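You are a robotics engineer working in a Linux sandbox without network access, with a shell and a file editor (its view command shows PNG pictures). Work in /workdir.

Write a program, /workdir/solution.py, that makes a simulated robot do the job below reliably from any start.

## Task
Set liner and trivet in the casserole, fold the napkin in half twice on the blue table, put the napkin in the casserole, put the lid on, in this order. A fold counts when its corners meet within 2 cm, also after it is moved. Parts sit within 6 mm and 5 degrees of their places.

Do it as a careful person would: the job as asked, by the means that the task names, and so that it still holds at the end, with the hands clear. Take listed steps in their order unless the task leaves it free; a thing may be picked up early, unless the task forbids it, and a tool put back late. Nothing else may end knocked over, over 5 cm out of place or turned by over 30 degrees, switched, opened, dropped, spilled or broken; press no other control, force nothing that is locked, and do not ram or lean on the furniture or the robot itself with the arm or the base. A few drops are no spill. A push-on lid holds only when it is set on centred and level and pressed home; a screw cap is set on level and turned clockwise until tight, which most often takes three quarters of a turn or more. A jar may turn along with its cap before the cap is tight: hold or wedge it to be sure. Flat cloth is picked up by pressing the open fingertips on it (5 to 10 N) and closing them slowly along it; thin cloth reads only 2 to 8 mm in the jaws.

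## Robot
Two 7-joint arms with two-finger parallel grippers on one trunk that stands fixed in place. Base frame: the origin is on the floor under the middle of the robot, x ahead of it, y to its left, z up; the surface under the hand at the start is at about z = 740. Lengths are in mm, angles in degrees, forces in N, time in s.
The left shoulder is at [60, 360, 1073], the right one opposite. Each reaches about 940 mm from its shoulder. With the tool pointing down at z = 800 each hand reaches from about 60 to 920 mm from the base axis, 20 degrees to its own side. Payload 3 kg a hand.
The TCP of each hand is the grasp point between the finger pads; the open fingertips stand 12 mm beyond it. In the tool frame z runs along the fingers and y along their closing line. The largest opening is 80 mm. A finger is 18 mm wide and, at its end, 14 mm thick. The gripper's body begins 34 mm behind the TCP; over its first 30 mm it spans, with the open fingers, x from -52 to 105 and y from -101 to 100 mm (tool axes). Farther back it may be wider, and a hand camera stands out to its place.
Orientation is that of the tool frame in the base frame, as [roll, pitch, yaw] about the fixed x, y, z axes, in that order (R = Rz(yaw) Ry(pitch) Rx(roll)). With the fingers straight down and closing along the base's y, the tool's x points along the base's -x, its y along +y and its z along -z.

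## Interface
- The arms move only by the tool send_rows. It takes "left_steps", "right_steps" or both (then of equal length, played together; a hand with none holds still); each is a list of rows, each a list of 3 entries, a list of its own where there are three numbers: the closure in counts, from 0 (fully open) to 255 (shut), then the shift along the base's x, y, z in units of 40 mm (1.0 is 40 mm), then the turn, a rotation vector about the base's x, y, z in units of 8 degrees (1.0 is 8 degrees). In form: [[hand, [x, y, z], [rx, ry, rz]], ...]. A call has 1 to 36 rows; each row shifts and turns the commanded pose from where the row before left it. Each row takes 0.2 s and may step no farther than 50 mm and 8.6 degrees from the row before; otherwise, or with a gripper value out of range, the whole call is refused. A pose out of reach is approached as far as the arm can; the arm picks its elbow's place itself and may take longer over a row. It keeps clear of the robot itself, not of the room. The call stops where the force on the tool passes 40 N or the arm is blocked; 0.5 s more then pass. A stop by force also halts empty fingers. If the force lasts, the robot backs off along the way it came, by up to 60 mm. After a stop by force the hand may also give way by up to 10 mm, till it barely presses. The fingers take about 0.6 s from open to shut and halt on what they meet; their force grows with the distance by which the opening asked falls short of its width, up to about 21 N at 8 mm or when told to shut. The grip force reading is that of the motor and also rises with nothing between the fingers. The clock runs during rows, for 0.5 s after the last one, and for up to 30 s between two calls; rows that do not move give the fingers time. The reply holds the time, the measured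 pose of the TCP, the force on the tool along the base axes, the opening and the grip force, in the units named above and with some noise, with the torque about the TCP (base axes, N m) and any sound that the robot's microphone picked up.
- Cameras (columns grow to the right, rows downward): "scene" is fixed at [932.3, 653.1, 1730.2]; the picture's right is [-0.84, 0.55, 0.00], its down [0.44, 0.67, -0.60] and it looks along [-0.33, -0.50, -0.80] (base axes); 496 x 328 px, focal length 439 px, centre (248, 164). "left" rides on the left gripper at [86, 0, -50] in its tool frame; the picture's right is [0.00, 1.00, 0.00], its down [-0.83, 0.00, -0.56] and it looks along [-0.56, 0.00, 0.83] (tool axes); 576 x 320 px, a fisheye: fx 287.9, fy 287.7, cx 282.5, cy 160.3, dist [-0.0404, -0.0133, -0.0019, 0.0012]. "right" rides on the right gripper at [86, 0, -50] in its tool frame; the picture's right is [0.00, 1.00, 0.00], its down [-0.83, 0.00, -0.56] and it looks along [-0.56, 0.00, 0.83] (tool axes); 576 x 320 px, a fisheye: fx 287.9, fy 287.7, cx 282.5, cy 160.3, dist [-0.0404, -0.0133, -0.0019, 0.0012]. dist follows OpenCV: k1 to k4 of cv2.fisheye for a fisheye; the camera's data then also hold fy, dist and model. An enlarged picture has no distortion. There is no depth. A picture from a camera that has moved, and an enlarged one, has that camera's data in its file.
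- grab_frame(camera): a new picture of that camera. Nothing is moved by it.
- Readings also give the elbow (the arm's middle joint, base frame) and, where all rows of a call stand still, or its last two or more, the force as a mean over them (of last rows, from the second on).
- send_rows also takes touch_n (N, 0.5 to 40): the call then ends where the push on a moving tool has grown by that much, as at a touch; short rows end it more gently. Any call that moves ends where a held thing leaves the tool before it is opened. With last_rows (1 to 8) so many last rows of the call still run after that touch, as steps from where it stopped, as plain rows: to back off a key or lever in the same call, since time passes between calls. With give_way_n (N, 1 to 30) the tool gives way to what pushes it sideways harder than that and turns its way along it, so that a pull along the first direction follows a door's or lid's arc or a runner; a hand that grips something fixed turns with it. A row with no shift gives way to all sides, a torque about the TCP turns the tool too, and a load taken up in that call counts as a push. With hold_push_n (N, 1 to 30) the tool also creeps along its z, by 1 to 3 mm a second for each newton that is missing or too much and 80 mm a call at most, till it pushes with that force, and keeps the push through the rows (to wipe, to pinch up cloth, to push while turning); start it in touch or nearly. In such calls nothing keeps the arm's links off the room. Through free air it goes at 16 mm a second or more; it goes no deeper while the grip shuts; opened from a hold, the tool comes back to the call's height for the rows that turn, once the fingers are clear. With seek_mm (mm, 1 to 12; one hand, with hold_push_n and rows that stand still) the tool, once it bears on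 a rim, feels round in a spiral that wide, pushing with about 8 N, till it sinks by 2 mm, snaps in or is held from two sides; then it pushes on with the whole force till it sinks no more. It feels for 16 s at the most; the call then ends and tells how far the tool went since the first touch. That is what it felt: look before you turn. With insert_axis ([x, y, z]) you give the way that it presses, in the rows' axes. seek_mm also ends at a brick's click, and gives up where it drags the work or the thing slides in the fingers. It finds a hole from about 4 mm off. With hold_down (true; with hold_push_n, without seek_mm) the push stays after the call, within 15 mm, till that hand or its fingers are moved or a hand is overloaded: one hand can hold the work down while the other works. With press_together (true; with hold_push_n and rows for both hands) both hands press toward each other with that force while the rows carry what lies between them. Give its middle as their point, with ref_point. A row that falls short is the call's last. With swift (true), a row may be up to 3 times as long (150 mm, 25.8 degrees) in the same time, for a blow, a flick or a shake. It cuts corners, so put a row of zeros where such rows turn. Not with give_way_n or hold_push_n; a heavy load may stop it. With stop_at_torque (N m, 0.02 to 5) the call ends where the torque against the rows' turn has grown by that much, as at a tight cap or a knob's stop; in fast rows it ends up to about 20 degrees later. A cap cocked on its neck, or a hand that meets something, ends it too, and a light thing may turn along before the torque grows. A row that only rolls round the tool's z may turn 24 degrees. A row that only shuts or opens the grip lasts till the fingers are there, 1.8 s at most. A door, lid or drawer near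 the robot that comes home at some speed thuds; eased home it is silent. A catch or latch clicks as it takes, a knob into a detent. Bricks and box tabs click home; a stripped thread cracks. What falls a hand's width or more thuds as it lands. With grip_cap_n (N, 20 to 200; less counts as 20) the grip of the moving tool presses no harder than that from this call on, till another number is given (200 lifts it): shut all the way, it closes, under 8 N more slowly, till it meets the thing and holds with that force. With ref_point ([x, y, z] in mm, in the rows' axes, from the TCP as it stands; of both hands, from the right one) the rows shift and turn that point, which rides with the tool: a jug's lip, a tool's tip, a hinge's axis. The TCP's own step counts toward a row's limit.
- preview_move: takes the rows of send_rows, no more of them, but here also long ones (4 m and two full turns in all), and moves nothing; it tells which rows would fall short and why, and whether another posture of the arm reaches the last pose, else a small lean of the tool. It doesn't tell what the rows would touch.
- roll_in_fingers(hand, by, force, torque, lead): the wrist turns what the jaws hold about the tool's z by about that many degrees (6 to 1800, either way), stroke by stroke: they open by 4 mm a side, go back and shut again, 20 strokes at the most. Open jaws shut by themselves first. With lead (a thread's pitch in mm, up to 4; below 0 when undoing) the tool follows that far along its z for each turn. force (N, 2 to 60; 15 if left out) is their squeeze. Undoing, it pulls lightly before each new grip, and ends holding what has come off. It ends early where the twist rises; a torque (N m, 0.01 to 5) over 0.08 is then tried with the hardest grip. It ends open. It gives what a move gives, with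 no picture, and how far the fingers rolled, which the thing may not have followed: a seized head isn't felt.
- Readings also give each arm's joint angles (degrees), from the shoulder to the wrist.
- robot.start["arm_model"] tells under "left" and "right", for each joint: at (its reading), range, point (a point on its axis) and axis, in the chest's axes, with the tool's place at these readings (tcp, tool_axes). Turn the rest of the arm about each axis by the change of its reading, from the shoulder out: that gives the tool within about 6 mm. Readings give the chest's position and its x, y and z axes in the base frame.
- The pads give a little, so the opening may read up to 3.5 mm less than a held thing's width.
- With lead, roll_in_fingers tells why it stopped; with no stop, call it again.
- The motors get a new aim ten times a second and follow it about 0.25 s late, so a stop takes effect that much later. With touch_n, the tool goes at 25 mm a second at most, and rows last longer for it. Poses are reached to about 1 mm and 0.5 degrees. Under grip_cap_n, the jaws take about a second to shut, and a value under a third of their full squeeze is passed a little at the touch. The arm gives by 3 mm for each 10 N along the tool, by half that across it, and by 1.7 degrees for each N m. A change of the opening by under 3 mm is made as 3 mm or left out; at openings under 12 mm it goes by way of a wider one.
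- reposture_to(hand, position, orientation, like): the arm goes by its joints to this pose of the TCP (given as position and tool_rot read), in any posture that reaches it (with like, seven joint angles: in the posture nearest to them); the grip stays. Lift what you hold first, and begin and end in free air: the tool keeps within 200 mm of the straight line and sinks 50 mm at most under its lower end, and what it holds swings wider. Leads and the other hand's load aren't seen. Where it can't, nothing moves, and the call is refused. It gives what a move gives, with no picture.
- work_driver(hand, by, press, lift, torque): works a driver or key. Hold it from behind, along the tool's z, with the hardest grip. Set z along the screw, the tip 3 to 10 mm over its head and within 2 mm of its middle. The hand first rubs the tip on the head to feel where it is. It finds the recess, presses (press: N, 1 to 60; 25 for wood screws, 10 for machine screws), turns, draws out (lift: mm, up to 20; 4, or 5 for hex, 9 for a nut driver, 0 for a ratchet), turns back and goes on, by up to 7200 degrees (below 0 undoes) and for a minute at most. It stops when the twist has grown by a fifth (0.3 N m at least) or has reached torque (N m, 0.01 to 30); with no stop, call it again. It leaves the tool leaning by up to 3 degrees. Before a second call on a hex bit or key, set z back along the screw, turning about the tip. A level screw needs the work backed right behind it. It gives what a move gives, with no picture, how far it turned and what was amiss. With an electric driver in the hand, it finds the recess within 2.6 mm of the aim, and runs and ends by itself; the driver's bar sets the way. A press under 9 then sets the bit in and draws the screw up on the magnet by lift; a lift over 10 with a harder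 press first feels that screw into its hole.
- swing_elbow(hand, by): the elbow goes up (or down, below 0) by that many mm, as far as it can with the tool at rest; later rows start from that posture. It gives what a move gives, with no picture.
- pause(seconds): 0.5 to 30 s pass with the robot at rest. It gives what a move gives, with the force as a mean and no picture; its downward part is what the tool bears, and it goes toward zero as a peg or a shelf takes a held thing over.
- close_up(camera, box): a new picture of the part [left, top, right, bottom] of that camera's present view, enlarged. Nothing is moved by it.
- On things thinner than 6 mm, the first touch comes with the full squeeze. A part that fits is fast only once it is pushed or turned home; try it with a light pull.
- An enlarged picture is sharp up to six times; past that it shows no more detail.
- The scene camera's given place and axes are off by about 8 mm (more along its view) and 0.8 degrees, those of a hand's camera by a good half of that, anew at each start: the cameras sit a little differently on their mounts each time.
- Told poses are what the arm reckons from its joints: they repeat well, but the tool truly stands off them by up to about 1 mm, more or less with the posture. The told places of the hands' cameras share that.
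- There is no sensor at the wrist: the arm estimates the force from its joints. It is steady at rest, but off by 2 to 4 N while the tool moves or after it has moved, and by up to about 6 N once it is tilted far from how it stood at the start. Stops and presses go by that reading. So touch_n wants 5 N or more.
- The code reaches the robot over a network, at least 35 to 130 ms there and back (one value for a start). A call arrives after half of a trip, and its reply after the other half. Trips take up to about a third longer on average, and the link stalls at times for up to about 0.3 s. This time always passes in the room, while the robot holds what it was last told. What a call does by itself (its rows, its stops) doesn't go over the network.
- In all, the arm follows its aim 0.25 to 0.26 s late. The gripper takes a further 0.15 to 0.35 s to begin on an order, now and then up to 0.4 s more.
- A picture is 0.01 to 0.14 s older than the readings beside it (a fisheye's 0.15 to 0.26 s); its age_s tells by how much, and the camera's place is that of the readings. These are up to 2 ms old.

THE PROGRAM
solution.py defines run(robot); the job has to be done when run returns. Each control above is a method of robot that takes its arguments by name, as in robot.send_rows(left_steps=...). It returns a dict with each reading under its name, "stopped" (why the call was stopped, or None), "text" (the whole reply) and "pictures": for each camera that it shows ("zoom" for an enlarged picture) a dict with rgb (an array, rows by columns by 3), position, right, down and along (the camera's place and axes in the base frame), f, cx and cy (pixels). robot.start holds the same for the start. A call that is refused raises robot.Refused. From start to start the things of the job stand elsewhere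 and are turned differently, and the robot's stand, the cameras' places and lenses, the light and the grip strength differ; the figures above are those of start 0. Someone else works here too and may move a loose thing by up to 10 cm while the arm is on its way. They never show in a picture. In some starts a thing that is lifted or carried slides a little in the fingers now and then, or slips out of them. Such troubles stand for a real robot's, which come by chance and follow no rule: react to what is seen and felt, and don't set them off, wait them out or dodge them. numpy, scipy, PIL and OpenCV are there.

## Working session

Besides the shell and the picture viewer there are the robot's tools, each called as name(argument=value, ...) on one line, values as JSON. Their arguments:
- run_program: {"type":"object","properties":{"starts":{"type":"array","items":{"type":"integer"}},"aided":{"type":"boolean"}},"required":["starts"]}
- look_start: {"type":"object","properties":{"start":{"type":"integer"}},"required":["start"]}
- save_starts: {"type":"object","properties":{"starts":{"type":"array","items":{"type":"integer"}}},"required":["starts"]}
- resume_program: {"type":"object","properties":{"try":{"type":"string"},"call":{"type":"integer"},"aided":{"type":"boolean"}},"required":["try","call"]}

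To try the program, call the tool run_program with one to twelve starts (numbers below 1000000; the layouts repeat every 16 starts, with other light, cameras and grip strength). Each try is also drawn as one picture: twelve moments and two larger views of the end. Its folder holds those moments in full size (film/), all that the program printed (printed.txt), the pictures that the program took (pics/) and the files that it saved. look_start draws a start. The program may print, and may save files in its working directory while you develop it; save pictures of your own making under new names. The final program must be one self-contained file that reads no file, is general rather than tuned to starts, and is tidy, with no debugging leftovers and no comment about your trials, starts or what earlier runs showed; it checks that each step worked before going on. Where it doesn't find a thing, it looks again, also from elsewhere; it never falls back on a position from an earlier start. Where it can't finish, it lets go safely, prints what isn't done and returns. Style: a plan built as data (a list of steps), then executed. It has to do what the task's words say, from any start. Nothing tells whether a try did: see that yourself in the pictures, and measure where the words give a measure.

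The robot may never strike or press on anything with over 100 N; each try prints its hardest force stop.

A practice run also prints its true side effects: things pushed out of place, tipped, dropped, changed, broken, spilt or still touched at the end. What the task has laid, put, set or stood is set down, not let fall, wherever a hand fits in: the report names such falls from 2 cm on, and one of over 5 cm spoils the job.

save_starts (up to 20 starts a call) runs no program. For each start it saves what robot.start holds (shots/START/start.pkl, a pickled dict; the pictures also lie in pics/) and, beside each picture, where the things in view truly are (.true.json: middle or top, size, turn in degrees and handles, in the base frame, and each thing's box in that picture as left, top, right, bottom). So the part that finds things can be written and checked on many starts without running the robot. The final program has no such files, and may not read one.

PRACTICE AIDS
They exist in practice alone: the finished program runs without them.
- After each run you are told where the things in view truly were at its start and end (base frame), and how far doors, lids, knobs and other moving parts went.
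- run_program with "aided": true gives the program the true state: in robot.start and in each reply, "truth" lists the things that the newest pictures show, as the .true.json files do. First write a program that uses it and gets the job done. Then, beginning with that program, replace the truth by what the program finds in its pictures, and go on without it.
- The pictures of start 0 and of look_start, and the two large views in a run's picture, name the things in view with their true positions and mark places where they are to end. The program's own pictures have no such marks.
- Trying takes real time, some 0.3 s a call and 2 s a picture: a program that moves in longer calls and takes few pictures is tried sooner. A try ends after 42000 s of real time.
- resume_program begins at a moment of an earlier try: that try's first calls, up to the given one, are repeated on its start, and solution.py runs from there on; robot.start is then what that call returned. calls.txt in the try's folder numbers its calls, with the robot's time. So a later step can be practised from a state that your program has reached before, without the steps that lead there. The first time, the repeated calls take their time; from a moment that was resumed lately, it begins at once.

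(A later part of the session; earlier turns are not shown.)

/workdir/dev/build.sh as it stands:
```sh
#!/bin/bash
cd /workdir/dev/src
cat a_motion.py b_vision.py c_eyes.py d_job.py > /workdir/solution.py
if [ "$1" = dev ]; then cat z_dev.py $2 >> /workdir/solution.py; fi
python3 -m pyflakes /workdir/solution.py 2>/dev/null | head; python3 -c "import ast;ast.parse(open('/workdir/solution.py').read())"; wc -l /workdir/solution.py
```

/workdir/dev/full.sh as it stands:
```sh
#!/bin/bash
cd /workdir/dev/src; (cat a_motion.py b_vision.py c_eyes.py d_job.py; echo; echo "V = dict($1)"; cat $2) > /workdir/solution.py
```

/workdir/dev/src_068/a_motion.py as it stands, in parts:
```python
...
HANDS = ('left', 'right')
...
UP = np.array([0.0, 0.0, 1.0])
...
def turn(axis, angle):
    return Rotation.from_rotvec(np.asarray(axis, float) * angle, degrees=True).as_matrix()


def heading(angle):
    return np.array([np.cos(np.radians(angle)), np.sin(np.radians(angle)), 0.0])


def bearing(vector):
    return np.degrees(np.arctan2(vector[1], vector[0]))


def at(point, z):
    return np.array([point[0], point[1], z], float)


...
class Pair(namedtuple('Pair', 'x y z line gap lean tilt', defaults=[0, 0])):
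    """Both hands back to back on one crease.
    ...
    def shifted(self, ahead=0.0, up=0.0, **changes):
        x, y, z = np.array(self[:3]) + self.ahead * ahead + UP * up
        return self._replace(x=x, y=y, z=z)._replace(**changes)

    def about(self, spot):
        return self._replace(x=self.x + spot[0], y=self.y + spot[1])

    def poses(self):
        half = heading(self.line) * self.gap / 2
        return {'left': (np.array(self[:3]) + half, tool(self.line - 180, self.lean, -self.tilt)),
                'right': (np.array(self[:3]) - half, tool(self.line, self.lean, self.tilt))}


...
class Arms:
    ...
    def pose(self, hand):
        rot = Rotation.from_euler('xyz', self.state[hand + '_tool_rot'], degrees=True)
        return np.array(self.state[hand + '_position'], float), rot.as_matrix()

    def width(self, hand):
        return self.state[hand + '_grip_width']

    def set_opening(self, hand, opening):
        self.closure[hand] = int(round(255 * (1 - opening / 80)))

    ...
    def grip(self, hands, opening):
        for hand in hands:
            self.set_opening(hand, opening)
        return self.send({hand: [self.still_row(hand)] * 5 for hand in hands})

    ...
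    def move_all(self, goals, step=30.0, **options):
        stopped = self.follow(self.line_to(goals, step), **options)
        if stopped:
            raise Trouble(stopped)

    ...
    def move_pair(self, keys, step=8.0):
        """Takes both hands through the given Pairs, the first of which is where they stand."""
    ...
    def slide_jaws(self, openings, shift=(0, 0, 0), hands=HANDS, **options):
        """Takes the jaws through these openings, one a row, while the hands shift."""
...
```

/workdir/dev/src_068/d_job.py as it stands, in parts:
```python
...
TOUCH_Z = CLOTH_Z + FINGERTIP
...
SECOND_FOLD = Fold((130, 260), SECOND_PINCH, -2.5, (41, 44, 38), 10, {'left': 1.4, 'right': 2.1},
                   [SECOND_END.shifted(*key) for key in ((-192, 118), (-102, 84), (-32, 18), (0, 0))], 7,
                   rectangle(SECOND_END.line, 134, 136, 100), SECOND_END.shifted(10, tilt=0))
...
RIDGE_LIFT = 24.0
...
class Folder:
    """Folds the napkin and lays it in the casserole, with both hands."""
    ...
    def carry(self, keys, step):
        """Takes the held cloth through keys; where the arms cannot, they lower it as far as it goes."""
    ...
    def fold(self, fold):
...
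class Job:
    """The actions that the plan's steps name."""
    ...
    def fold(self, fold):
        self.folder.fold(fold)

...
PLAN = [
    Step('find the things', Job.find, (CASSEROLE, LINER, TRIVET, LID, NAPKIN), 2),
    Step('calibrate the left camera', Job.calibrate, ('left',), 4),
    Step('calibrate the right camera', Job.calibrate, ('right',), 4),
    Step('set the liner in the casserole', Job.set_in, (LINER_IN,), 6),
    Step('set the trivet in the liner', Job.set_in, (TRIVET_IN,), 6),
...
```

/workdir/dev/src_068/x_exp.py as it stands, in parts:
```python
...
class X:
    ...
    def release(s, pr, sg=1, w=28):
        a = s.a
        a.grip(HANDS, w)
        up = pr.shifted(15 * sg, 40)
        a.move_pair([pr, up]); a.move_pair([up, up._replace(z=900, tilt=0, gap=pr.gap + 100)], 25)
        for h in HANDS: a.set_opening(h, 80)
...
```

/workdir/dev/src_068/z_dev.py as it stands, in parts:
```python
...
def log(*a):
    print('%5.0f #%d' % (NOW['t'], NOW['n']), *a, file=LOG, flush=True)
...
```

```bash
cd /workdir/runs; grep -c TRIAL */log.txt | grep -v ":0" | sed 's/_start.*:/ /' | awk '{a[$1]+=$2} END{for(k in a) printf "%s:%s ",k,a[k]}'; echo; grep -c variant */log.txt | grep -v ":0" | sed 's/_start.*:/ /' | awk '{a[$1]+=$2} END{for(k in a) printf "%s:%s ",k,a[k]}'; echo; grep -h TRIAL 031*/log.txt | head -1; cat 04[2-9]*/printed.txt 05*/printed.txt | cut -c1-120; cd ../dev; python3 fs.py 060 | cut -c1-110
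```

```text
030:19 031:24 032:49 
040:17 041:34 033:11 034:25 037:66 
  287 #182 TRIAL {'n': 1, 'V': (38, 0, 0, 8, 0), 'v': [18, 18, 14, 16], 'd1': [19, 16, 18, 15], 'w1': [1.9, 4.8], 'w2': [1.9, 1.9], 'own': [[130, 129], [-130, 127], [-128, -125], [130, -130]]}
{'aim': -3} [4.0, 4.4] [17 23 17 22]
{'step': 3, 'rows': 3} [2.3, 1.9] [10 11 20 21]
{'push': 6} [4.0, 1.9] [11  8 20 18]
{'aim': -3} [4.1, 4.4] [18 18 17 18]
{'aim': -3} [4.5, 4.4] [18 21 19 21]
{'aim': -3} [2.2, 2.9] [18 21 18 21]
{'aim': -3} [3.8, 4.5] [18 22 17 21]
{'aim': -3} [4.2, 2.0] [ 8 10 20 20]
{'aim': -3, 'along': -3} [4.4, 5.1] [18 19 18 20]
{'aim': -5} [5.7, 4.4] [17 22 16 23]
{'aim': -5} [3.8, 9.6] [21 18 26 21]
{'aim': 0, 'along': -3} [2.4, 4.4] [22 17 22 18]
{'aim': 0, 'along': -3} [3.8, 4.2] [21 20 20 20]
{'aim': 0, 'along': -3} [4.0, 4.4] [21 16 21 16]
{'aim': 0, 'along': -3} [2.4, 2.9] [22 18 23 18]
{'aim': -3, 'along': -3} [2.2, 4.6] [17 18 17 18]
{'aim': -3, 'along': -3} [2.4, 4.2] [18 22 18 21]
{'aim': -3, 'along': -3} [4.2, 4.5] [17 18 18 19]
140: e-61,-58 l0,-2 [118,122,108,112] w[4,3.2] d[19,21,20,21] r[4,2.9] 127x128 S11[[3,6],[-3,10],[-3,2]] | sc[
141: e-59,-57 l0,0 [115,116,110,112] w[3.8,2.3] d[20,21,21,22] r[3.8,2.3] 127x128 S10[[4,3],[0,9],[-1,2]] | sc
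142: e-59,-55 l0,-1 [122,127,106,110] w[3.4,3.1] d[18,23,20,23] r[3.2,2.9] 126x128 S11[[5,6],[-3,10],[-3,3]] |
143: e-59,-56 l0,-2 [124,124,107,108] w[2.2,2.5] d[19,26,21,26] r[2.2,2.5] 126x127 S13[[6,3],[-4,11],[-5,2]] |
144: e-59,-58 l1,0 [122,122,107,111] w[4.2,4.2] d[19,21,20,21] r[4.2,4.2] 126x128 S12[[5,4],[0,8],[-6,3]] | sc
145: e-59,-56 l-1,0 [120,122,108,110] w[3.7,3.1] d[18,22,20,23] r[3.7,2.9] 128x128 S11[[3,6],[-2,10],[-4,1]] |
146: e-60,-58 l1,0 [118,120,109,112] w[2.3,2.5] d[19,21,21,21] r[2.3,2.5] 128x127 S11[[4,7],[-1,11],[-1,1]] | 
147: e-59,-59 l0,0 [122,119,111,112] w[2.5,4.3] d[16,23,16,22] r[2.5,4.3] 128x129 S10[[6,3],[-1,8],[-4,1]] | s
148: e-58,-58 l1,0 [118,122,109,111] w[3.5,3.1] d[20,21,20,23] r[3.5,3.1] 126x128 S9[[5,2],[0,8],[-3,2]] r[2.1
149: e-59,-58 l1,-1 [128,126,110,110] w[4.8,2.6] d[18,21,18,21] r[4.8,2.4] 127x128 S14[[4,3],[-5,12],[-5,3]] |
150: e-59,-58 l1,0 [122,124,112,112] w[3.6,3.3] d[20,19,20,20] r[3.6,3.3] 127x128 S11[[4,8],[-3,11],[-1,2]] | 
151: e-60,-55 l0,-2 [118,120,106,110] w[4.1,2.4] d[18,24,21,24] r[4.1,2.4] 128x127 S11[[1,4],[-4,9],[-3,2]] | 
```

```bash
cd /workdir/dev; cat > src/r_p3.py <<'E'

def own_now(robot):
    robot.pause(seconds=0.5)
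    for cam in ('right', 'scene', 'left'):
        for t in robot.grab_frame(camera=cam)['truth']:
            if t['name'] == 'napkin': return np.array(t['own_corners'])
def run(robot):
    v = dict(aim=0, along=0, opening=41, push=10, step=4, cap=0, tilts=[22] * 4); v.update(V)
    job = Job(robot); arms, f = job.arms, job.folder
    L, R = arms.pose('left')[0], arms.pose('right')[0]
    line = bearing(L - R)
    pair = Pair(*((L + R) / 2 + v['along'] * heading(line))[:2], TOUCH_Z, line, 100, 8).shifted(v['aim'])
    for h in HANDS: arms.set_opening(h, 41)
    C0 = own_now(robot)
    if v['aim'] or v['along']: arms.move_all(pair.shifted(up=6).poses(), 3)
    o = v['opening']
    if o != 41: arms.grip(HANDS, o)
    def rel(): return [np.round((arms.pose(h)[0] - at(C0.mean(0), 752)) @ turn(UP, line), 1).tolist() for h in HANDS]
    out = [np.round((C0 - C0.mean(0)) @ heading(line), 1).tolist(), rel()]
    arms.slide_jaws([o] * 8, hold_push_n=v['push']); out += [rel()]
    arms.slide_jaws([*range(o - v['step'], 12, -v['step']), 0, 0, 0], hold_push_n=v['push']); out += [rel()]
    if v['cap']: arms.slide_jaws([0] * 5, grip_cap_n=v['cap'])
    arms.move_pair([pair, pair.shifted(up=24)], 4)
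    e = heading(line + 90); d = (C0 - own_now(robot)) @ e * np.sign((C0 - C0.mean(0)) @ e)
    out += ['\nw', [arms.width(h) for h in HANDS], 'd', d.round().astype(int)[[0, 1, 3, 2]]]
    way = [key.about((520, 210))._replace(tilt=t) for key, t in zip(SECOND_FOLD.way, v['tilts'])]
    held = pair.shifted(up=RIDGE_LIFT, gap=way[0].gap)
    f.carry([held, held._replace(z=TOUCH_Z + 132), way[0]], 10); f.carry(way, 7)
    out += [[arms.width(h) for h in HANDS]]
    f.release(way[-1]); C = own_now(robot)
    print(V, *out, 'S', round(max(np.linalg.norm(a - b) for a in C for b in C)), ((C[1:] - C[0]) @ turn(UP, 100))[:, :2].round().astype(int).tolist())
E
./full.sh '' r_p3.py
```

```text
(no output)
```

resume_program(try="069_start159", call=203, aided=true)

```text
start 159: the program ran to its end; ended at 366 s after 15 calls; force stops 1, the hardest at 102 N; side effects: none; picture: runs/075_start159/film.png
truly, at the start (base frame, mm): casserole middle [499.0, -134.0, 768.0], turned 11.0 degrees; steel liner middle [487.0, -423.0, 767.0], turned 179.0 degrees; steel trivet middle [630.0, 499.0, 750.0], turned 116.0 degrees; napkin middle [520.0, 188.0, 741.0], its own corners [[384.0, 308.0, 741.0], [405.0, 50.0, 743.0], [656.0, 67.0, 743.0], [642.0, 325.0, 742.0]], 100% lying open; blue table top [700.0, 50.0, 740.0], turned -90.0 degrees; casserole top [499.0, -134.0, 756.0], turned 11.0 degrees; casserole lid middle [850.0, 70.0, 763.0], turned 177.0 degrees
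truly, at the end (base frame, mm): casserole middle [500.0, -134.0, 768.0], turned 11.0 degrees; steel liner middle [500.0, -134.0, 775.0], turned 179.0 degrees; steel trivet middle [501.0, -133.0, 762.0], turned 113.0 degrees; napkin middle [528.0, 207.0, 744.0], its own corners [[600.0, 154.0, 743.0], [598.0, 163.0, 742.0], [587.0, 147.0, 741.0], [592.0, 146.0, 745.0]], 27% lying open; blue table top [700.0, 50.0, 740.0], turned -90.0 degrees; casserole top [500.0, -134.0, 756.0], turned 11.0 degrees; casserole lid middle [850.0, 70.0, 763.0], turned 177.0 degrees
{} [1.3, 4.0, -1.7, -3.6] [[110.8, -2.0, 8.5], [10.2, -2.0, 8.4]] [[110.3, -2.4, 2.6], [11.3, -3.1, 3.6]] [[109.4, -1.8, 2.6], [11.8, -3.8, 3.9]] 
w [4.1, 2.2] d [29 20 38 21] [4.0, 2.1] S 19 [[9, 0], [-5, 14], [-6, 9]]
```

```bash
cd /workdir/dev; ./full.sh 'along=-3' r_p3.py
```

```text
(no output)
```

resume_program(try="069_start159", call=203, aided=true)

```text
start 159: the program ran to its end; ended at 367 s after 16 calls; force stops 0; side effects: none; picture: runs/076_start159/film.png
truly, at the start (base frame, mm): casserole middle [499.0, -134.0, 768.0], turned 11.0 degrees; steel liner middle [487.0, -423.0, 767.0], turned 179.0 degrees; steel trivet middle [630.0, 499.0, 750.0], turned 116.0 degrees; napkin middle [520.0, 188.0, 741.0], its own corners [[384.0, 308.0, 741.0], [405.0, 50.0, 743.0], [656.0, 67.0, 743.0], [642.0, 325.0, 742.0]], 100% lying open; blue table top [700.0, 50.0, 740.0], turned -90.0 degrees; casserole top [499.0, -134.0, 756.0], turned 11.0 degrees; casserole lid middle [850.0, 70.0, 763.0], turned 177.0 degrees
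truly, at the end (base frame, mm): casserole middle [500.0, -134.0, 768.0], turned 11.0 degrees; steel liner middle [500.0, -134.0, 775.0], turned 179.0 degrees; steel trivet middle [501.0, -133.0, 762.0], turned 113.0 degrees; napkin middle [530.0, 211.0, 743.0], its own corners [[603.0, 160.0, 744.0], [599.0, 165.0, 742.0], [594.0, 157.0, 741.0], [602.0, 158.0, 745.0]], 26% lying open; blue table top [700.0, 50.0, 740.0], turned -90.0 degrees; casserole lid middle [850.0, 70.0, 763.0], turned 177.0 degrees
{'along': -3} [1.2, 4.1, -1.6, -3.7] [[107.4, -2.3, 8.4], [7.4, -2.1, 8.3]] [[106.6, -2.5, 2.8], [8.9, -3.1, 3.8]] [[106.0, -2.3, 2.8], [9.1, -3.6, 3.9]] 
w [3.7, 2.3] d [20 20 21 21] [3.7, 2.4] S 10 [[6, 3], [-1, 9], [-2, 1]]
```

```bash
cd /workdir/dev; ./full.sh 'opening=67' r_p3.py
```

```text
(no output)
```

resume_program(try="069_start159", call=203, aided=true)

```text
start 159: the program ran to its end; ended at 368 s after 16 calls; force stops 0; side effects: none; picture: runs/077_start159/film.png
truly, at the start (base frame, mm): casserole middle [499.0, -134.0, 768.0], turned 11.0 degrees; steel liner middle [487.0, -423.0, 767.0], turned 179.0 degrees; steel trivet middle [630.0, 499.0, 750.0], turned 116.0 degrees; napkin middle [520.0, 188.0, 741.0], its own corners [[384.0, 308.0, 741.0], [405.0, 50.0, 743.0], [656.0, 67.0, 743.0], [642.0, 325.0, 742.0]], 100% lying open; blue table top [700.0, 50.0, 740.0], turned -90.0 degrees; casserole top [499.0, -134.0, 756.0], turned 11.0 degrees; casserole lid middle [850.0, 70.0, 763.0], turned 177.0 degrees
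truly, at the end (base frame, mm): casserole middle [500.0, -134.0, 768.0], turned 11.0 degrees; steel liner middle [500.0, -134.0, 775.0], turned 179.0 degrees; steel trivet middle [501.0, -133.0, 762.0], turned 113.0 degrees; napkin middle [518.0, 207.0, 743.0], its own corners [[590.0, 156.0, 743.0], [587.0, 162.0, 742.0], [580.0, 153.0, 741.0], [591.0, 156.0, 745.0]], 26% lying open; blue table top [700.0, 50.0, 740.0], turned -90.0 degrees; casserole lid middle [850.0, 70.0, 763.0], turned 177.0 degrees
{'opening': 67} [1.2, 4.1, -1.6, -3.7] [[111.0, -2.0, 8.5], [10.2, -2.0, 8.4]] [[109.3, -2.5, 2.6], [11.2, -3.1, 3.7]] [[109.3, -2.7, 2.7], [11.8, -3.6, 3.8]] 
w [2.7, 3.2] d [33 36 32 38] [2.6, 3.2] S 12 [[6, 2], [-1, 10], [0, -1]]
```

```bash
cd /workdir/dev; for r in 034 037 040 041; do echo "-- $r"; python3 fs.py $r | grep "^   V" | awk '{print $1}' | sort | uniq -c | awk '{printf "%s:%s ", $2,$1}'; echo; done; grep -h TRIAL ../runs/03[02]*/log.txt | sed "s/.*'V': //; s/'own'.*//" | tr -d " '" | sort | awk -F'[(,]' '$2>=48' | cut -c1-120 | head -50; grep -h -E "^SECOND_FOLD|SECOND_FOLD =" ../runs/02[2-9]_start*/solution.py | sort | uniq -c | cut -c1-150
```

```text
-- 034
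V22/10:5 V40/15:6 V44/10:7 V47/10:7 
-- 037
V0:21 V1:23 V2:22 
-- 040

-- 041
Vsquare:34 
160#105TRIAL{n:0,mode:direct,w:38,push:7,g:4,v:[16,8,18,20],d1:[16,20,17,21],w1:[5.5,2.2],v2:[42,18,16,18],d2:[16,18,17,
161#106TRIAL{n:0,mode:direct,w:43,push:7,g:2,v:[10,14,10,18],d1:[6,11,16,21],w1:[3.0,2.2],v2:[14,16,8,16],d2:[6,9,14,18]
163#102TRIAL{n:0,mode:direct,w:38,push:7,g:2,v:[10,10,12,13],d1:[6,8,17,18],w1:[4.8,2.0],v2:[16,13,10,11],d2:[6,6,17,15]
166#108TRIAL{n:0,mode:unload,w:43,push:11,g:3,v:[12,18,17,18],d1:[13,17,17,20],w1:[1.7,2.0],v2:[16,13,13,16],d2:[11,12,1
176#110TRIAL{n:0,mode:direct,w:48,push:7,g:1,v:[20,24,22,28],d1:[20,25,21,31],w1:[2.4,1.9],v2:[28,28,19,26],d2:[18,22,20
182#112TRIAL{n:0,mode:unload,w:38,push:7,g:1,v:[14,14,16,16],d1:[17,17,16,18],w1:[3.6,2.2],v2:[25,22,14,16],d2:[16,17,16
196#125TRIAL{n:0,mode:unload,w:48,push:7,g:1,v:[19,10,16,12],d1:[16,15,16,14],w1:[3.8,3.5],v2:[25,20,19,16],d2:[18,17,18
199#129TRIAL{n:0,mode:direct,w:48,push:11,g:0,v:[22,16,23,24],d1:[21,23,21,25],w1:[2.6,3.2],v2:[30,32,22,21],d2:[21,16,2
200#129TRIAL{n:0,mode:direct,w:48,push:11,g:1,v:[29,18,20,22],d1:[16,20,18,23],w1:[2.6,2.9],v2:[24,23,18,20],d2:[15,19,1
203#133TRIAL{n:0,mode:unload,w:48,push:7,g:1,v:[13,14,14,16],d1:[16,15,15,14],w1:[3.2,4.1],v2:[26,21,17,16],d2:[18,14,18
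216#136TRIAL{n:0,mode:direct,w:38,push:7,g:0,v:[13,2,10,17],d1:[6,9,16,20],w1:[2.6,2.0],v2:[24,8,9,16],d2:[8,7,17,17],w2
299#173TRIAL{n:1,mode:direct,w:48,push:7,g:0,v:[8,18,18,20],d1:[12,21,18,21],w1:[7.8,10.0],v2:[12,27,16,22],d2:[12,19,21
356#203TRIAL{n:1,mode:unload,w:48,push:11,g:0,v:[12,20,20,19],d1:[18,20,21,21],w1:[9.0,9.5],v2:[21,28,20,16],d2:[18,16,2
398#222TRIAL{n:2,mode:unload,w:48,push:11,g:0,v:[22,15,21,20],d1:[18,17,18,19],w1:[8.9,10.4],v2:[22,24,24,20],d2:[22,16,
470#250TRIAL{n:2,mode:direct,w:48,push:11,g:1,v:[18,24,18,20],d1:[16,20,16,19],w1:[6.2,10.3],v2:[22,32,16,14],d2:[16,12,
500#269TRIAL{n:3,mode:direct,w:43,push:11,g:4,v:[16,15,22,22],d1:[19,20,20,20],w1:[3.0,5.5],v2:[22,23,26,18],d2:[24,18,2
568#298TRIAL{n:3,mode:direct,w:48,push:11,g:3,v:[18,26,16,18],d1:[14,21,16,20],w1:[2.2,10.3],v2:[22,20,16,11],d2:[16,11,
597#316TRIAL{n:4,mode:direct,w:48,push:11,g:4,v:[18,18,18,20],d1:[16,23,17,22],w1:[2.6,10.0],v2:[22,42,21,12],d2:[20,13,
669#345TRIAL{n:4,mode:direct,w:38,push:11,g:2,v:[14,16,16,16],d1:[13,18,14,18],w1:[2.2,5.3],v2:[14,8,10,12],d2:[9,10,13,
base,d1:[12,17,11,17],w1:[5.5,6.5],d2:[20,24,20,24],w2:[2.3,3.6],edge:[-65,-61,-63,-66],lat:[0,0]}
base,d1:[12,17,12,17],w1:[2.4,6.5],d2:[21,21,20,21],w2:[2.4,6.5],edge:[-65,-59,-63,-63],lat:[0,0]}
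base,d1:[12,20,12,19],w1:[2.8,3.4],d2:[20,23,20,23],w2:[2.8,3.4],edge:[-63,-59,-63,-64],lat:[-1,-2]}
base,d1:[13,20,12,20],w1:[2.4,5.3],d2:[21,24,21,25],w2:[2.4,3.2],edge:[-60,-55,-61,-65],lat:[0,0]}
base,d1:[13,20,13,20],w1:[2.4,3.1],d2:[20,23,20,23],w2:[2.4,2.9],edge:[-64,-57,-62,-65],lat:[0,-2]}
base,d1:[13,20,13,21],w1:[2.4,3.0],d2:[20,24,20,25],w2:[2.4,3.0],edge:[-63,-58,-63,-64],lat:[0,-1]}
base,d1:[14,18,14,19],w1:[2.5,7.8],d2:[18,23,20,23],w2:[2.5,2.7],edge:[-65,-58,-62,-65],lat:[-1,0]}
base,d1:[14,19,14,20],w1:[2.5,3.5],d2:[22,23,22,24],w2:[2.2,3.2],edge:[-65,-60,-63,-65],lat:[0,2]}
lean14,d1:[11,19,12,19],w1:[2.9,5.8],d2:[20,24,21,23],w2:[2.9,2.9],edge:[-65,-60,-63,-65],lat:[0,-2]}
lean14,d1:[13,19,12,18],w1:[2.5,6.2],d2:[21,22,22,23],w2:[2.5,3.0],edge:[-66,-59,-63,-65],lat:[-1,1]}
lean14,d1:[13,19,12,19],w1:[2.5,2.8],d2:[22,23,23,23],w2:[2.5,2.8],edge:[-64,-60,-64,-64],lat:[0,-1]}
lean14,d1:[14,16,14,16],w1:[7.5,5.8],d2:[20,22,20,23],w2:[2.4,2.9],edge:[-63,-61,-64,-63],lat:[0,0]}
lean14,d1:[14,17,14,18],w1:[3.0,6.2],d2:[23,20,23,20],w2:[3.0,3.0],edge:[-67,-57,-62,-66],lat:[-1,0]}
lean14,d1:[14,21,16,21],w1:[5.3,2.3],d2:[25,25,28,25],w2:[2.0,2.3],edge:[-60,-56,-59,-67],lat:[1,0]}
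off6,d1:[13,19,12,22],w1:[2.4,6.0],d2:[21,24,21,41],w2:[2.4,5.4],edge:[-64,-59,-63,-65],lat:[1,0]}
off6,d1:[14,19,12,20],w1:[2.5,5.7],d2:[22,24,20,25],w2:[2.5,3.4],edge:[-65,-61,-63,-65],lat:[1,1]}
off6,d1:[14,20,13,20],w1:[2.2,3.1],d2:[21,24,22,23],w2:[2.2,2.8],edge:[-60,-55,-61,-65],lat:[1,-2]}
off6,d1:[14,21,14,22],w1:[6.0,3.1],d2:[22,25,23,25],w2:[2.4,2.9],edge:[-60,-53,-59,-66],lat:[1,-1]}
off6,d1:[14,22,13,21],w1:[2.4,3.0],d2:[20,26,20,25],w2:[2.4,3.0],edge:[-60,-54,-60,-65],lat:[0,-2]}
off6,d1:[15,19,15,20],w1:[6.2,3.5],d2:[21,23,22,24],w2:[2.4,3.2],edge:[-63,-54,-60,-66],lat:[0,1]}
off6,d1:[15,20,14,20],w1:[2.5,5.5],d2:[21,25,20,26],w2:[2.5,3.1],edge:[-61,-54,-60,-67],lat:[0,1]}
off6,d1:[20,18,21,17],w1:[2.2,8.8],d2:[30,23,32,23],w2:[2.2,8.0],edge:[-63,-58,-63,-64],lat:[0,0]}
off6,d1:[7,9,15,21],w1:[2.7,2.1],d2:[14,14,22,25],w2:[2.7,1.9],edge:[-62,-58,-60,-66],lat:[2,0]}
p14,d1:[11,18,12,17],w1:[2.5,8.0],d2:[18,17,29,20],w2:[2.5,2.1],edge:[-65,-56,-63,-63],lat:[-2,-4]}
p14,d1:[11,19,12,20],w1:[2.4,5.8],d2:[20,23,21,23],w2:[2.2,5.3],edge:[-64,-56,-61,-66],lat:[-1,1]}
p14,d1:[11,19,9,19],w1:[1.7,6.2],d2:[19,24,17,25],w2:[1.7,3.1],edge:[-69,-55,-58,-70],lat:[3,1]}
p14,d1:[12,21,14,22],w1:[2.0,1.9],d2:[18,20,25,24],w2:[2.0,1.9],edge:[-64,-53,-62,-65],lat:[-3,-5]}
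p14,d1:[13,19,13,22],w1:[5.3,6.1],d2:[20,25,21,50],w2:[2.4,2.6],edge:[-66,-57,-63,-65],lat:[-1,-2]}
p14,d1:[13,20,13,20],w1:[2.2,5.6],d2:[22,22,21,22],w2:[2.2,2.8],edge:[-63,-59,-64,-64],lat:[-1,-1]}
p14,d1:[13,20,13,20],w1:[2.5,7.5],d2:[22,25,21,25],w2:[2.5,3.1],edge:[-63,-58,-63,-65],lat:[0,-1]}
p14,d1:[14,19,14,20],w1:[5.7,5.7],d2:[21,23,22,23],w2:[2.7,3.2],edge:[-66,-57,-62,-66],lat:[-1,-1]}
      9 SECOND_FOLD = Fold((130, 260), SECOND_PINCH, 44, 11,
     12 SECOND_FOLD = Fold((130, 260), SECOND_PINCH, [(42, 10), (45, 11), (38, 13), (44, 11)], (1.5, 2.55),
```

```bash
cd /workdir/dev; cat > src/y_wide.py <<'E'

VARS = [(65, 0, 0), (65, -2, 0), (65, 0, -2), (65, -2, -2)]
def key(f): return int(abs(f.arms.robot.start['left_position'][0] * 10 + f.arms.robot.start['right_position'][1] * 10))
N = [0]; ALONG = [0]
_fold = Folder.fold
def fold_(f, fold):
    if fold.size[0] == 130:
        o, aim, ALONG[0] = VARS[(key(f) + N[0]) % len(VARS)]; N[0] += 1
        log(' variant', o, aim, ALONG[0])
        f.openings[fold.size] = cycle([o]); f.aims[fold.size] = aim
        if N[0] <= (key(f) // 4) % 2 * 2: fold = fold._replace(thickness={'left': 9, 'right': 9})
    _fold(f, fold)
Folder.fold = fold_
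_wr = Folder.with_room
def with_room(f, *a):
    c = _wr(f, *a); return c._replace(centre=c.centre + ALONG[0] * heading(c.line))
Folder.with_room = with_room
PLAN[7:] = []; PLAN[3:5] = []
E
./build.sh dev y_wide.py
```

```text
1385 /workdir/solution.py
```

run_program(starts=[156,157,158,159,160,161,162,163,164,165,166,167], aided=true)

```text
start 156: the program ran to its end; ended at 328 s after 166 calls; force stops 0; side effects: none; picture: runs/078_start156/film.png
truly, at the start (base frame, mm): casserole middle [582.0, -53.0, 768.0], turned -93.0 degrees; steel liner middle [595.0, -346.0, 767.0], turned -103.0 degrees; steel trivet middle [665.0, 528.0, 750.0], turned 135.0 degrees; napkin middle [494.0, 243.0, 741.0], its own corners [[365.0, 370.0, 741.0], [371.0, 111.0, 742.0], [623.0, 115.0, 743.0], [623.0, 373.0, 742.0]], 100% lying open; blue table top [700.0, 100.0, 740.0], turned -90.0 degrees; casserole top [582.0, -53.0, 756.0], turned -93.0 degrees; casserole lid middle [894.0, 166.0, 763.0], turned 124.0 degrees
truly, at the end (base frame, mm): casserole middle [582.0, -53.0, 768.0], turned -93.0 degrees; steel liner middle [595.0, -346.0, 767.0], turned -103.0 degrees; steel trivet middle [665.0, 528.0, 750.0], turned 135.0 degrees; napkin middle [498.0, 259.0, 743.0], its own corners [[559.0, 196.0, 742.0], [578.0, 231.0, 743.0], [562.0, 203.0, 741.0], [568.0, 201.0, 745.0]], 28% lying open; blue table top [700.0, 100.0, 740.0], turned -90.0 degrees; casserole top [582.0, -53.0, 756.0], turned -93.0 degrees; casserole lid middle [894.0, 166.0, 763.0], turned 124.0 degrees
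fold the napkin in half again: the pinch did not gather all layers evenly
fold the napkin in half again: the pinch did not gather all layers evenly
Done.

start 157: the program ran to its end; ended at 354 s after 166 calls; force stops 0; side effects: none; picture: runs/078_start157/film.png
truly, at the start (base frame, mm): casserole middle [542.0, -111.0, 768.0], turned -93.0 degrees; steel liner middle [550.0, -446.0, 767.0], turned -87.0 degrees; steel trivet middle [540.0, 488.0, 750.0], turned -117.0 degrees; napkin middle [483.0, 177.0, 741.0], its own corners [[342.0, 292.0, 741.0], [372.0, 35.0, 741.0], [622.0, 61.0, 743.0], [599.0, 318.0, 742.0]], 100% lying open; blue table top [700.0, 50.0, 740.0], turned -90.0 degrees; casserole top [542.0, -111.0, 756.0], turned -93.0 degrees; casserole lid middle [855.0, 178.0, 763.0], turned 23.0 degrees
truly, at the end (base frame, mm): casserole middle [542.0, -111.0, 768.0], turned -93.0 degrees; steel liner middle [550.0, -446.0, 767.0], turned -87.0 degrees; steel trivet middle [540.0, 488.0, 750.0], turned -117.0 degrees; napkin middle [498.0, 200.0, 743.0], its own corners [[557.0, 135.0, 742.0], [579.0, 170.0, 743.0], [561.0, 148.0, 741.0], [567.0, 146.0, 745.0]], 27% lying open; blue table top [700.0, 50.0, 740.0], turned -90.0 degrees; casserole top [542.0, -111.0, 756.0], turned -93.0 degrees; casserole lid middle [855.0, 178.0, 763.0], turned 23.0 degrees
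fold the napkin in half again: the pinch did not gather all layers evenly
fold the napkin in half again: the pinch did not gather all layers evenly
Done.

start 158: the program ran to its end; ended at 350 s after 171 calls; force stops 0; side effects: none; picture: runs/078_start158/film.png
truly, at the start (base frame, mm): casserole middle [563.0, -42.0, 768.0], turned -86.0 degrees; steel liner middle [593.0, -367.0, 767.0], turned 60.0 degrees; steel trivet middle [511.0, 587.0, 750.0], turned 79.0 degrees; napkin middle [545.0, 233.0, 741.0], its own corners [[408.0, 352.0, 741.0], [431.0, 94.0, 742.0], [682.0, 113.0, 743.0], [666.0, 371.0, 742.0]], 100% lying open; blue table top [750.0, 100.0, 740.0], turned -90.0 degrees; casserole top [563.0, -42.0, 756.0], turned -86.0 degrees; casserole lid middle [882.0, 107.0, 763.0], turned -92.0 degrees
truly, at the end (base frame, mm): casserole middle [563.0, -42.0, 768.0], turned -86.0 degrees; steel liner middle [593.0, -367.0, 767.0], turned 60.0 degrees; steel trivet middle [511.0, 587.0, 750.0], turned 79.0 degrees; napkin middle [511.0, 253.0, 743.0], its own corners [[578.0, 196.0, 743.0], [582.0, 208.0, 742.0], [577.0, 202.0, 741.0], [576.0, 193.0, 743.0]], 26% lying open; blue table top [750.0, 100.0, 740.0], turned -90.0 degrees; casserole top [563.0, -42.0, 756.0], turned -86.0 degrees; casserole lid middle [882.0, 107.0, 763.0], turned -92.0 degrees
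fold the napkin in half again: the pinch did not gather all layers evenly
fold the napkin in half again: the pinch did not gather all layers evenly
Done.

start 159: the program ran to its end; ended at 243 s after 137 calls; force stops 0; side effects: none; picture: runs/078_start159/film.png
truly, at the start (base frame, mm): casserole middle [499.0, -134.0, 768.0], turned 11.0 degrees; steel liner middle [487.0, -423.0, 767.0], turned 179.0 degrees; steel trivet middle [630.0, 499.0, 750.0], turned 116.0 degrees; napkin middle [520.0, 188.0, 741.0], its own corners [[384.0, 308.0, 741.0], [405.0, 50.0, 743.0], [656.0, 67.0, 743.0], [642.0, 325.0, 742.0]], 100% lying open; blue table top [700.0, 50.0, 740.0], turned -90.0 degrees; casserole top [499.0, -134.0, 756.0], turned 11.0 degrees; casserole lid middle [850.0, 70.0, 763.0], turned 177.0 degrees
truly, at the end (base frame, mm): casserole middle [499.0, -134.0, 768.0], turned 11.0 degrees; steel liner middle [487.0, -423.0, 767.0], turned 179.0 degrees; steel trivet middle [630.0, 499.0, 750.0], turned 116.0 degrees; napkin middle [524.0, 204.0, 744.0], its own corners [[596.0, 153.0, 742.0], [595.0, 163.0, 742.0], [588.0, 153.0, 741.0], [598.0, 154.0, 744.0]], 26% lying open; blue table top [700.0, 50.0, 740.0], turned -90.0 degrees; casserole top [499.0, -134.0, 756.0], turned 11.0 degrees; casserole lid middle [850.0, 70.0, 763.0], turned 177.0 degrees
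Done.

start 160: the program ran to its end; ended at 482 s after 225 calls; force stops 0; side effects: none; picture: runs/078_start160/film.png
truly, at the start (base frame, mm): casserole middle [498.0, -149.0, 768.0], turned -96.0 degrees; steel liner middle [669.0, -461.0, 767.0], turned -122.0 degrees; steel trivet middle [554.0, 423.0, 750.0], turned 29.0 degrees; napkin middle [500.0, 133.0, 741.0], its own corners [[367.0, 257.0, 741.0], [380.0, -2.0, 742.0], [632.0, 8.0, 743.0], [626.0, 267.0, 742.0]], 100% lying open; blue table top [700.0, 0.0, 740.0], turned -90.0 degrees; casserole top [498.0, -149.0, 756.0], turned -96.0 degrees; casserole lid middle [856.0, 51.0, 763.0], turned -134.0 degrees
truly, at the end (base frame, mm): casserole middle [498.0, -149.0, 768.0], turned -96.0 degrees; steel liner middle [669.0, -461.0, 767.0], turned -122.0 degrees; steel trivet middle [554.0, 423.0, 750.0], turned 29.0 degrees; napkin middle [499.0, 178.0, 743.0], its own corners [[568.0, 125.0, 744.0], [579.0, 144.0, 741.0], [554.0, 111.0, 741.0], [567.0, 125.0, 745.0]], 28% lying open; blue table top [700.0, 0.0, 740.0], turned -90.0 degrees; casserole top [498.0, -149.0, 756.0], turned -96.0 degrees; casserole lid middle [856.0, 51.0, 763.0], turned -134.0 degrees
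fold the napkin in half again: the pinch did not gather all layers evenly
fold the napkin in half again: the pinch did not gather all layers evenly
fold the napkin in half again: the pinch did not gather all layers evenly
fold the napkin in half again: the pinch did not gather all layers evenly
Done.

start 161: the program ran to its end; ended at 209 s after 115 calls; force stops 0; side effects: none; picture: runs/078_start161/film.png
truly, at the start (base frame, mm): casserole middle [540.0, -216.0, 768.0], turned -106.0 degrees; steel liner middle [477.0, -517.0, 767.0], turned -87.0 degrees; steel trivet middle [647.0, 396.0, 750.0], turned 77.0 degrees; napkin middle [520.0, 88.0, 741.0], its own corners [[384.0, 208.0, 741.0], [405.0, -50.0, 743.0], [656.0, -33.0, 743.0], [642.0, 225.0, 742.0]], 100% lying open; blue table top [700.0, -50.0, 740.0], turned -90.0 degrees; casserole top [540.0, -216.0, 756.0], turned -106.0 degrees; casserole lid middle [857.0, 0.0, 763.0], turned 103.0 degrees
truly, at the end (base frame, mm): casserole middle [540.0, -216.0, 768.0], turned -106.0 degrees; steel liner middle [477.0, -517.0, 767.0], turned -87.0 degrees; steel trivet middle [647.0, 396.0, 750.0], turned 77.0 degrees; napkin middle [523.0, 110.0, 743.0], its own corners [[594.0, 58.0, 743.0], [594.0, 66.0, 742.0], [586.0, 58.0, 741.0], [596.0, 59.0, 745.0]], 26% lying open; blue table top [700.0, -50.0, 740.0], turned -90.0 degrees; casserole top [540.0, -216.0, 756.0], turned -106.0 degrees; casserole lid middle [857.0, 0.0, 763.0], turned 103.0 degrees
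Done.

start 162: the program ran to its end; ended at 227 s after 121 calls; force stops 0; side effects: none; picture: runs/078_start162/film.png
truly, at the start (base frame, mm): casserole middle [496.0, -159.0, 768.0], turned -91.0 degrees; steel liner middle [523.0, -466.0, 767.0], turned -34.0 degrees; steel trivet middle [578.0, 430.0, 750.0], turned -170.0 degrees; napkin middle [520.0, 138.0, 741.0], its own corners [[384.0, 258.0, 741.0], [405.0, 0.0, 743.0], [656.0, 17.0, 743.0], [642.0, 275.0, 742.0]], 100% lying open; blue table top [700.0, 0.0, 740.0], turned -90.0 degrees; casserole top [496.0, -159.0, 756.0], turned -91.0 degrees; casserole lid middle [844.0, 65.0, 763.0], turned 87.0 degrees
truly, at the end (base frame, mm): casserole middle [496.0, -159.0, 768.0], turned -91.0 degrees; steel liner middle [523.0, -466.0, 767.0], turned -34.0 degrees; steel trivet middle [578.0, 430.0, 750.0], turned -170.0 degrees; napkin middle [525.0, 178.0, 743.0], its own corners [[594.0, 125.0, 743.0], [609.0, 149.0, 743.0], [589.0, 124.0, 741.0], [594.0, 123.0, 744.0]], 28% lying open; blue table top [700.0, 0.0, 740.0], turned -90.0 degrees; casserole top [496.0, -159.0, 756.0], turned -91.0 degrees; casserole lid middle [844.0, 65.0, 763.0], turned 87.0 degrees
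Done.

start 163: the program ran to its end; ended at 203 s after 114 calls; force stops 0; side effects: none; picture: runs/078_start163/film.png
truly, at the start (base frame, mm): casserole middle [482.0, -195.0, 768.0], turned -89.0 degrees; steel liner middle [469.0, -516.0, 767.0], turned 132.0 degrees; steel trivet middle [603.0, 375.0, 750.0], turned 15.0 degrees; napkin middle [520.0, 88.0, 741.0], its own corners [[384.0, 208.0, 741.0], [405.0, -50.0, 743.0], [656.0, -33.0, 743.0], [642.0, 225.0, 742.0]], 100% lying open; blue table top [700.0, -50.0, 740.0], turned -90.0 degrees; casserole top [482.0, -195.0, 756.0], turned -89.0 degrees; casserole lid middle [850.0, -39.0, 763.0], turned 21.0 degrees
truly, at the end (base frame, mm): casserole middle [482.0, -195.0, 768.0], turned -89.0 degrees; steel liner middle [469.0, -516.0, 767.0], turned 132.0 degrees; steel trivet middle [603.0, 375.0, 750.0], turned 15.0 degrees; napkin middle [526.0, 129.0, 743.0], its own corners [[595.0, 75.0, 743.0], [607.0, 97.0, 742.0], [587.0, 73.0, 741.0], [596.0, 75.0, 745.0]], 27% lying open; blue table top [700.0, -50.0, 740.0], turned -90.0 degrees; casserole top [482.0, -195.0, 756.0], turned -89.0 degrees; casserole lid middle [850.0, -39.0, 763.0], turned 21.0 degrees
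Done.

start 164: the program ran to its end; ended at 681 s after 305 calls; force stops 0; side effects: none; picture: runs/078_start164/film.png
truly, at the start (base frame, mm): casserole middle [492.0, -195.0, 768.0], turned -94.0 degrees; steel liner middle [550.0, -504.0, 767.0], turned 64.0 degrees; steel trivet middle [501.0, 405.0, 750.0], turned -61.0 degrees; napkin middle [520.0, 88.0, 741.0], its own corners [[384.0, 208.0, 741.0], [405.0, -50.0, 743.0], [656.0, -33.0, 743.0], [642.0, 225.0, 742.0]], 100% lying open; blue table top [700.0, -50.0, 740.0], turned -90.0 degrees; casserole top [492.0, -195.0, 756.0], turned -94.0 degrees; casserole lid middle [867.0, 42.0, 763.0], turned 65.0 degrees
truly, at the end (base frame, mm): casserole middle [492.0, -195.0, 768.0], turned -94.0 degrees; steel liner middle [550.0, -504.0, 767.0], turned 64.0 degrees; steel trivet middle [501.0, 405.0, 750.0], turned -61.0 degrees; napkin middle [521.0, 143.0, 745.0], its own corners [[545.0, 65.0, 745.0], [590.0, 95.0, 741.0], [571.0, 72.0, 741.0], [594.0, 89.0, 743.0]], 27% lying open; blue table top [700.0, -50.0, 740.0], turned -90.0 degrees; casserole top [492.0, -195.0, 756.0], turned -94.0 degrees; casserole lid middle [867.0, 42.0, 763.0], turned 65.0 degrees
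fold the napkin in half again: the pinch did not gather all layers evenly
fold the napkin in half again: the napkin has been moved
fold the napkin in half again: the pinch did not gather all layers evenly
fold the napkin in half again: the napkin has been moved
fold the napkin in half again: the pinch did not gather all layers evenly
fold the napkin in half again: the pinch did not gather all layers evenly
fold the napkin in half again: the pinch did not gather all layers evenly
fold the napkin in half again: the pinch did not gather all layers evenly
Done.

start 165: the program ran to its end; ended at 189 s after 106 calls; force stops 0; side effects: none; picture: runs/078_start165/film.png
truly, at the start (base frame, mm): casserole middle [504.0, -244.0, 768.0], turned 90.0 degrees; steel liner middle [544.0, -521.0, 767.0], turned -10.0 degrees; steel trivet middle [439.0, 422.0, 750.0], turned -20.0 degrees; napkin middle [520.0, 88.0, 741.0], its own corners [[384.0, 208.0, 741.0], [405.0, -50.0, 743.0], [656.0, -33.0, 743.0], [642.0, 225.0, 742.0]], 100% lying open; blue table top [700.0, -50.0, 740.0], turned -90.0 degrees; casserole top [504.0, -244.0, 756.0], turned 90.0 degrees; casserole lid middle [821.0, 22.0, 763.0], turned -107.0 degrees
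truly, at the end (base frame, mm): casserole middle [504.0, -244.0, 768.0], turned 90.0 degrees; steel liner middle [544.0, -521.0, 767.0], turned -10.0 degrees; steel trivet middle [439.0, 422.0, 750.0], turned -20.0 degrees; napkin middle [513.0, 88.0, 743.0], its own corners [[586.0, 37.0, 743.0], [583.0, 45.0, 742.0], [578.0, 37.0, 741.0], [588.0, 36.0, 745.0]], 26% lying open; blue table top [700.0, -50.0, 740.0], turned -90.0 degrees; casserole top [504.0, -244.0, 756.0], turned 90.0 degrees; casserole lid middle [821.0, 22.0, 763.0], turned -107.0 degrees
Done.

start 166: the program ran to its end; ended at 318 s after 166 calls; force stops 0; side effects: none; picture: runs/078_start166/film.png
truly, at the start (base frame, mm): casserole middle [582.0, -172.0, 768.0], turned -90.0 degrees; steel liner middle [608.0, -474.0, 767.0], turned -161.0 degrees; steel trivet middle [627.0, 426.0, 750.0], turned 124.0 degrees; napkin middle [520.0, 138.0, 741.0], its own corners [[384.0, 258.0, 741.0], [405.0, 0.0, 743.0], [656.0, 17.0, 743.0], [642.0, 275.0, 742.0]], 100% lying open; blue table top [700.0, 0.0, 740.0], turned -90.0 degrees; casserole top [582.0, -172.0, 756.0], turned -90.0 degrees; casserole lid middle [879.0, 20.0, 763.0], turned -102.0 degrees
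truly, at the end (base frame, mm): casserole middle [582.0, -172.0, 768.0], turned -90.0 degrees; steel liner middle [608.0, -474.0, 767.0], turned -161.0 degrees; steel trivet middle [627.0, 426.0, 750.0], turned 124.0 degrees; napkin middle [521.0, 156.0, 744.0], its own corners [[581.0, 94.0, 742.0], [599.0, 121.0, 741.0], [558.0, 97.0, 741.0], [592.0, 102.0, 745.0]], 27% lying open; blue table top [700.0, 0.0, 740.0], turned -90.0 degrees; casserole top [582.0, -172.0, 756.0], turned -90.0 degrees; casserole lid middle [879.0, 20.0, 763.0], turned -102.0 degrees
fold the napkin in half again: the pinch did not gather all layers evenly
fold the napkin in half again: the pinch did not gather all layers evenly
Done.

start 167: the program ran to its end; ended at 224 s after 123 calls; force stops 0; side effects: none; picture: runs/078_start167/film.png
truly, at the start (base frame, mm): casserole middle [624.0, -67.0, 768.0], turned -89.0 degrees; steel liner middle [652.0, -337.0, 767.0], turned -5.0 degrees; steel trivet middle [688.0, 542.0, 750.0], turned 50.0 degrees; napkin middle [620.0, 238.0, 741.0], its own corners [[484.0, 358.0, 741.0], [505.0, 100.0, 743.0], [756.0, 117.0, 743.0], [742.0, 375.0, 742.0]], 100% lying open; blue table top [800.0, 100.0, 740.0], turned -90.0 degrees; casserole top [624.0, -67.0, 756.0], turned -89.0 degrees; casserole lid middle [902.0, 143.0, 763.0], turned 88.0 degrees
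truly, at the end (base frame, mm): casserole middle [624.0, -67.0, 768.0], turned -89.0 degrees; steel liner middle [652.0, -337.0, 767.0], turned -5.0 degrees; steel trivet middle [688.0, 542.0, 750.0], turned 50.0 degrees; napkin middle [554.0, 222.0, 743.0], its own corners [[623.0, 168.0, 743.0], [635.0, 188.0, 743.0], [619.0, 169.0, 741.0], [623.0, 167.0, 745.0]], 27% lying open; blue table top [800.0, 100.0, 740.0], turned -90.0 degrees; casserole top [624.0, -67.0, 756.0], turned -89.0 degrees; casserole lid middle [902.0, 143.0, 763.0], turned 88.0 degrees
Done.
```

```bash
cd /workdir/dev; python3 fs.py 078 | cut -c1-200
```

```text
156: 
   V65/-2/0 e-60,-57 l0,0 [101,108,97,106] w[3.4,3.2] d[33,21,33,31] !! 
   V65/0/-2 e-70,-48 l-17,-11 [104,101,94,104] w[4.1,3.4] d[33,30,36,41] !! 
   V65/-2/-2 e-69,-50 l-13,-7 [106,104,96,104] w[4.1,4.1] d[31,26,30,30] r[4.1,3.9] 133x123 S40[[32,-24],[7,-4],[4,-9]]
157: 
   V65/0/-2 e-61,-57 l0,-1 [101,108,94,98] w[3.6,2.7] d[34,29,35,33] !! 
   V65/-2/-2 e-67,-57 l-10,-6 [95,106,82,102] w[4.2,3.8] d[41,31,47,34] !! 
   V65/0/0 e-72,-56 l-17,-9 [111,107,94,103] w[4.4,4.6] d[30,27,31,28] r[4.4,4.4] 129x122 S41[[31,-27],[12,-6],[9,-11]]
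158: 
   V65/-2/-2 e-62,-58 l1,-1 [101,104,96,98] w[3.8,3.8] d[30,39,30,38] !! 
   V65/0/0 e-63,-61 l1,2 [98,104,96,99] w[4.2,3.8] d[30,32,29,33] !! 
   V65/-2/0 e-65,-62 l0,2 [96,106,86,99] w[4.5,3.8] d[41,35,40,36] r[4.5,3.8] 127x126 S16[[12,-5],[6,1],[-2,2]]
159: 
   V65/-2/0 e-59,-57 l1,0 [101,106,96,98] w[3.3,3.7] d[33,35,32,36] r[3.3,3.6] 126x125 S12[[10,-1],[2,8],[1,-2]]
160: 
   V65/0/-2 e-57,-56 l0,-1 [109,109,96,100] w[2.6,2.6] d[35,28,35,33] !! 
   V65/-2/-2 e-64,-56 l-8,-6 [97,110,98,102] w[4.1,2.6] d[28,31,30,33] !! 
   V65/0/0 e-65,-52 l-10,-8 [94,110,86,104] w[4.1,3.8] d[38,28,46,31] !! 
   V65/-2/0 e-65,-53 l-8,-11 [98,108,84,106] w[4.3,4.1] d[37,29,47,30] !! 
   V65/0/-2 e-63,-53 l-2,-11 [98,104,96,100] w[4.1,3.5] d[26,32,26,39] r[4.1,3.5] 126x127 S41[[18,-13],[-12,16],[0,1]]
161: 
   V65/0/0 e-59,-58 l1,-1 [100,104,96,95] w[3.8,3.6] d[35,34,35,34] r[3.8,3.8] 126x128 S11[[8,-1],[1,8],[1,-2]]
162: 
   V65/0/0 e-61,-58 l0,0 [100,107,94,102] w[3.8,2.8] d[35,25,35,32] r[3.8,2.8] 128x125 S32[[21,-19],[-1,5],[-2,0]]
163: 
   V65/0/0 e-58,-55 l0,0 [102,112,96,107] w[4.2,3.2] d[33,21,33,33] r[4.2,3.2] 126x127 S31[[20,-15],[-1,8],[0,-1]]
164: 
   V65/0/0 e-60,-57 l0,-2 [103,108,95,110] w[3.9,3.3] d[33,18,33,35] !! 
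   V65/-2/0 e-70,-46 l-20,-13 !! 
   V65/0/-2 e-70,-47 l-20,-14 [106,104,98,110] w[3.9,8.1] d[25,28,32,32] !! 
   V65/-2/-2 e-69,-46 l-17,-13 !! 
   V65/0/0 e-70,-47 l-17,-14 [106,103,94,110] w[2.7,3.6] d[32,28,34,33] !! 
   V65/-2/0 e-71,-46 l-18,-16 [107,103,95,110] w[4.2,3] d[28,31,32,35] !! 
   V65/0/-2 e-71,-48 l-16,-15 [109,112,96,110] w[4.8,3] d[32,26,34,42] !! 
   V65/-2/-2 e-70,-45 l-13,-16 [94,103,86,102] w[3,3.3] d[38,37,40,33] !! 
   V65/0/0 e-77,-50 l-53,-8 [106,111,94,92] w[3.6,3.9] d[34,33,26,36] r[3.6,3.9] 122x125 S55[[28,-47],[6,-27],[22,-51]]
165: 
   V65/0/-2 e-59,-56 l0,-1 [104,106,97,98] w[3.5,3.8] d[34,33,35,33] r[3.5,3.8] 126x127 S11[[8,2],[1,8],[-2,-2]]
166: 
   V65/0/0 e-60,-57 l-2,-2 [102,108,96,107] w[3.4,3.4] d[34,21,35,33] !! 
   V65/-2/0 e-69,-49 l-16,-11 [104,106,94,107] w[4.2,2.9] d[30,31,32,34] !! 
   V65/0/-2 e-68,-48 l-14,-12 [104,106,96,105] w[3.8,2.9] d[33,32,34,33] r[3.7,2.9] 127x125 S48[[24,-21],[5,22],[6,-12]]
167: 
   V65/0/0 e-58,-56 l0,-2 e-59,-57 l-1,-1 [102,110,96,102] w[4.2,2.9] d[34,25,35,32] r[4.2,2.9] 127x127 S25[[18,-15],[2,4],[-1,0]]
```

```bash
cd /workdir/dev; sed -i 's/^VARS = .*/VARS = [(38, -1, -2), (38, -1, -4), (38, -1, -6), (38, -1, -8)]/; s/if N\[0\] <= (key(f) \/\/ 4) % 2 \* 2:/if N[0] <= 3:/' src/y_wide.py; cat >> src/y_wide.py <<'E'
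import builtins
def print(*a, **k):
    if 'file' in k: builtins.print(*a, **k)
E
./build.sh dev y_wide.py
```

```text
1388 /workdir/solution.py
```

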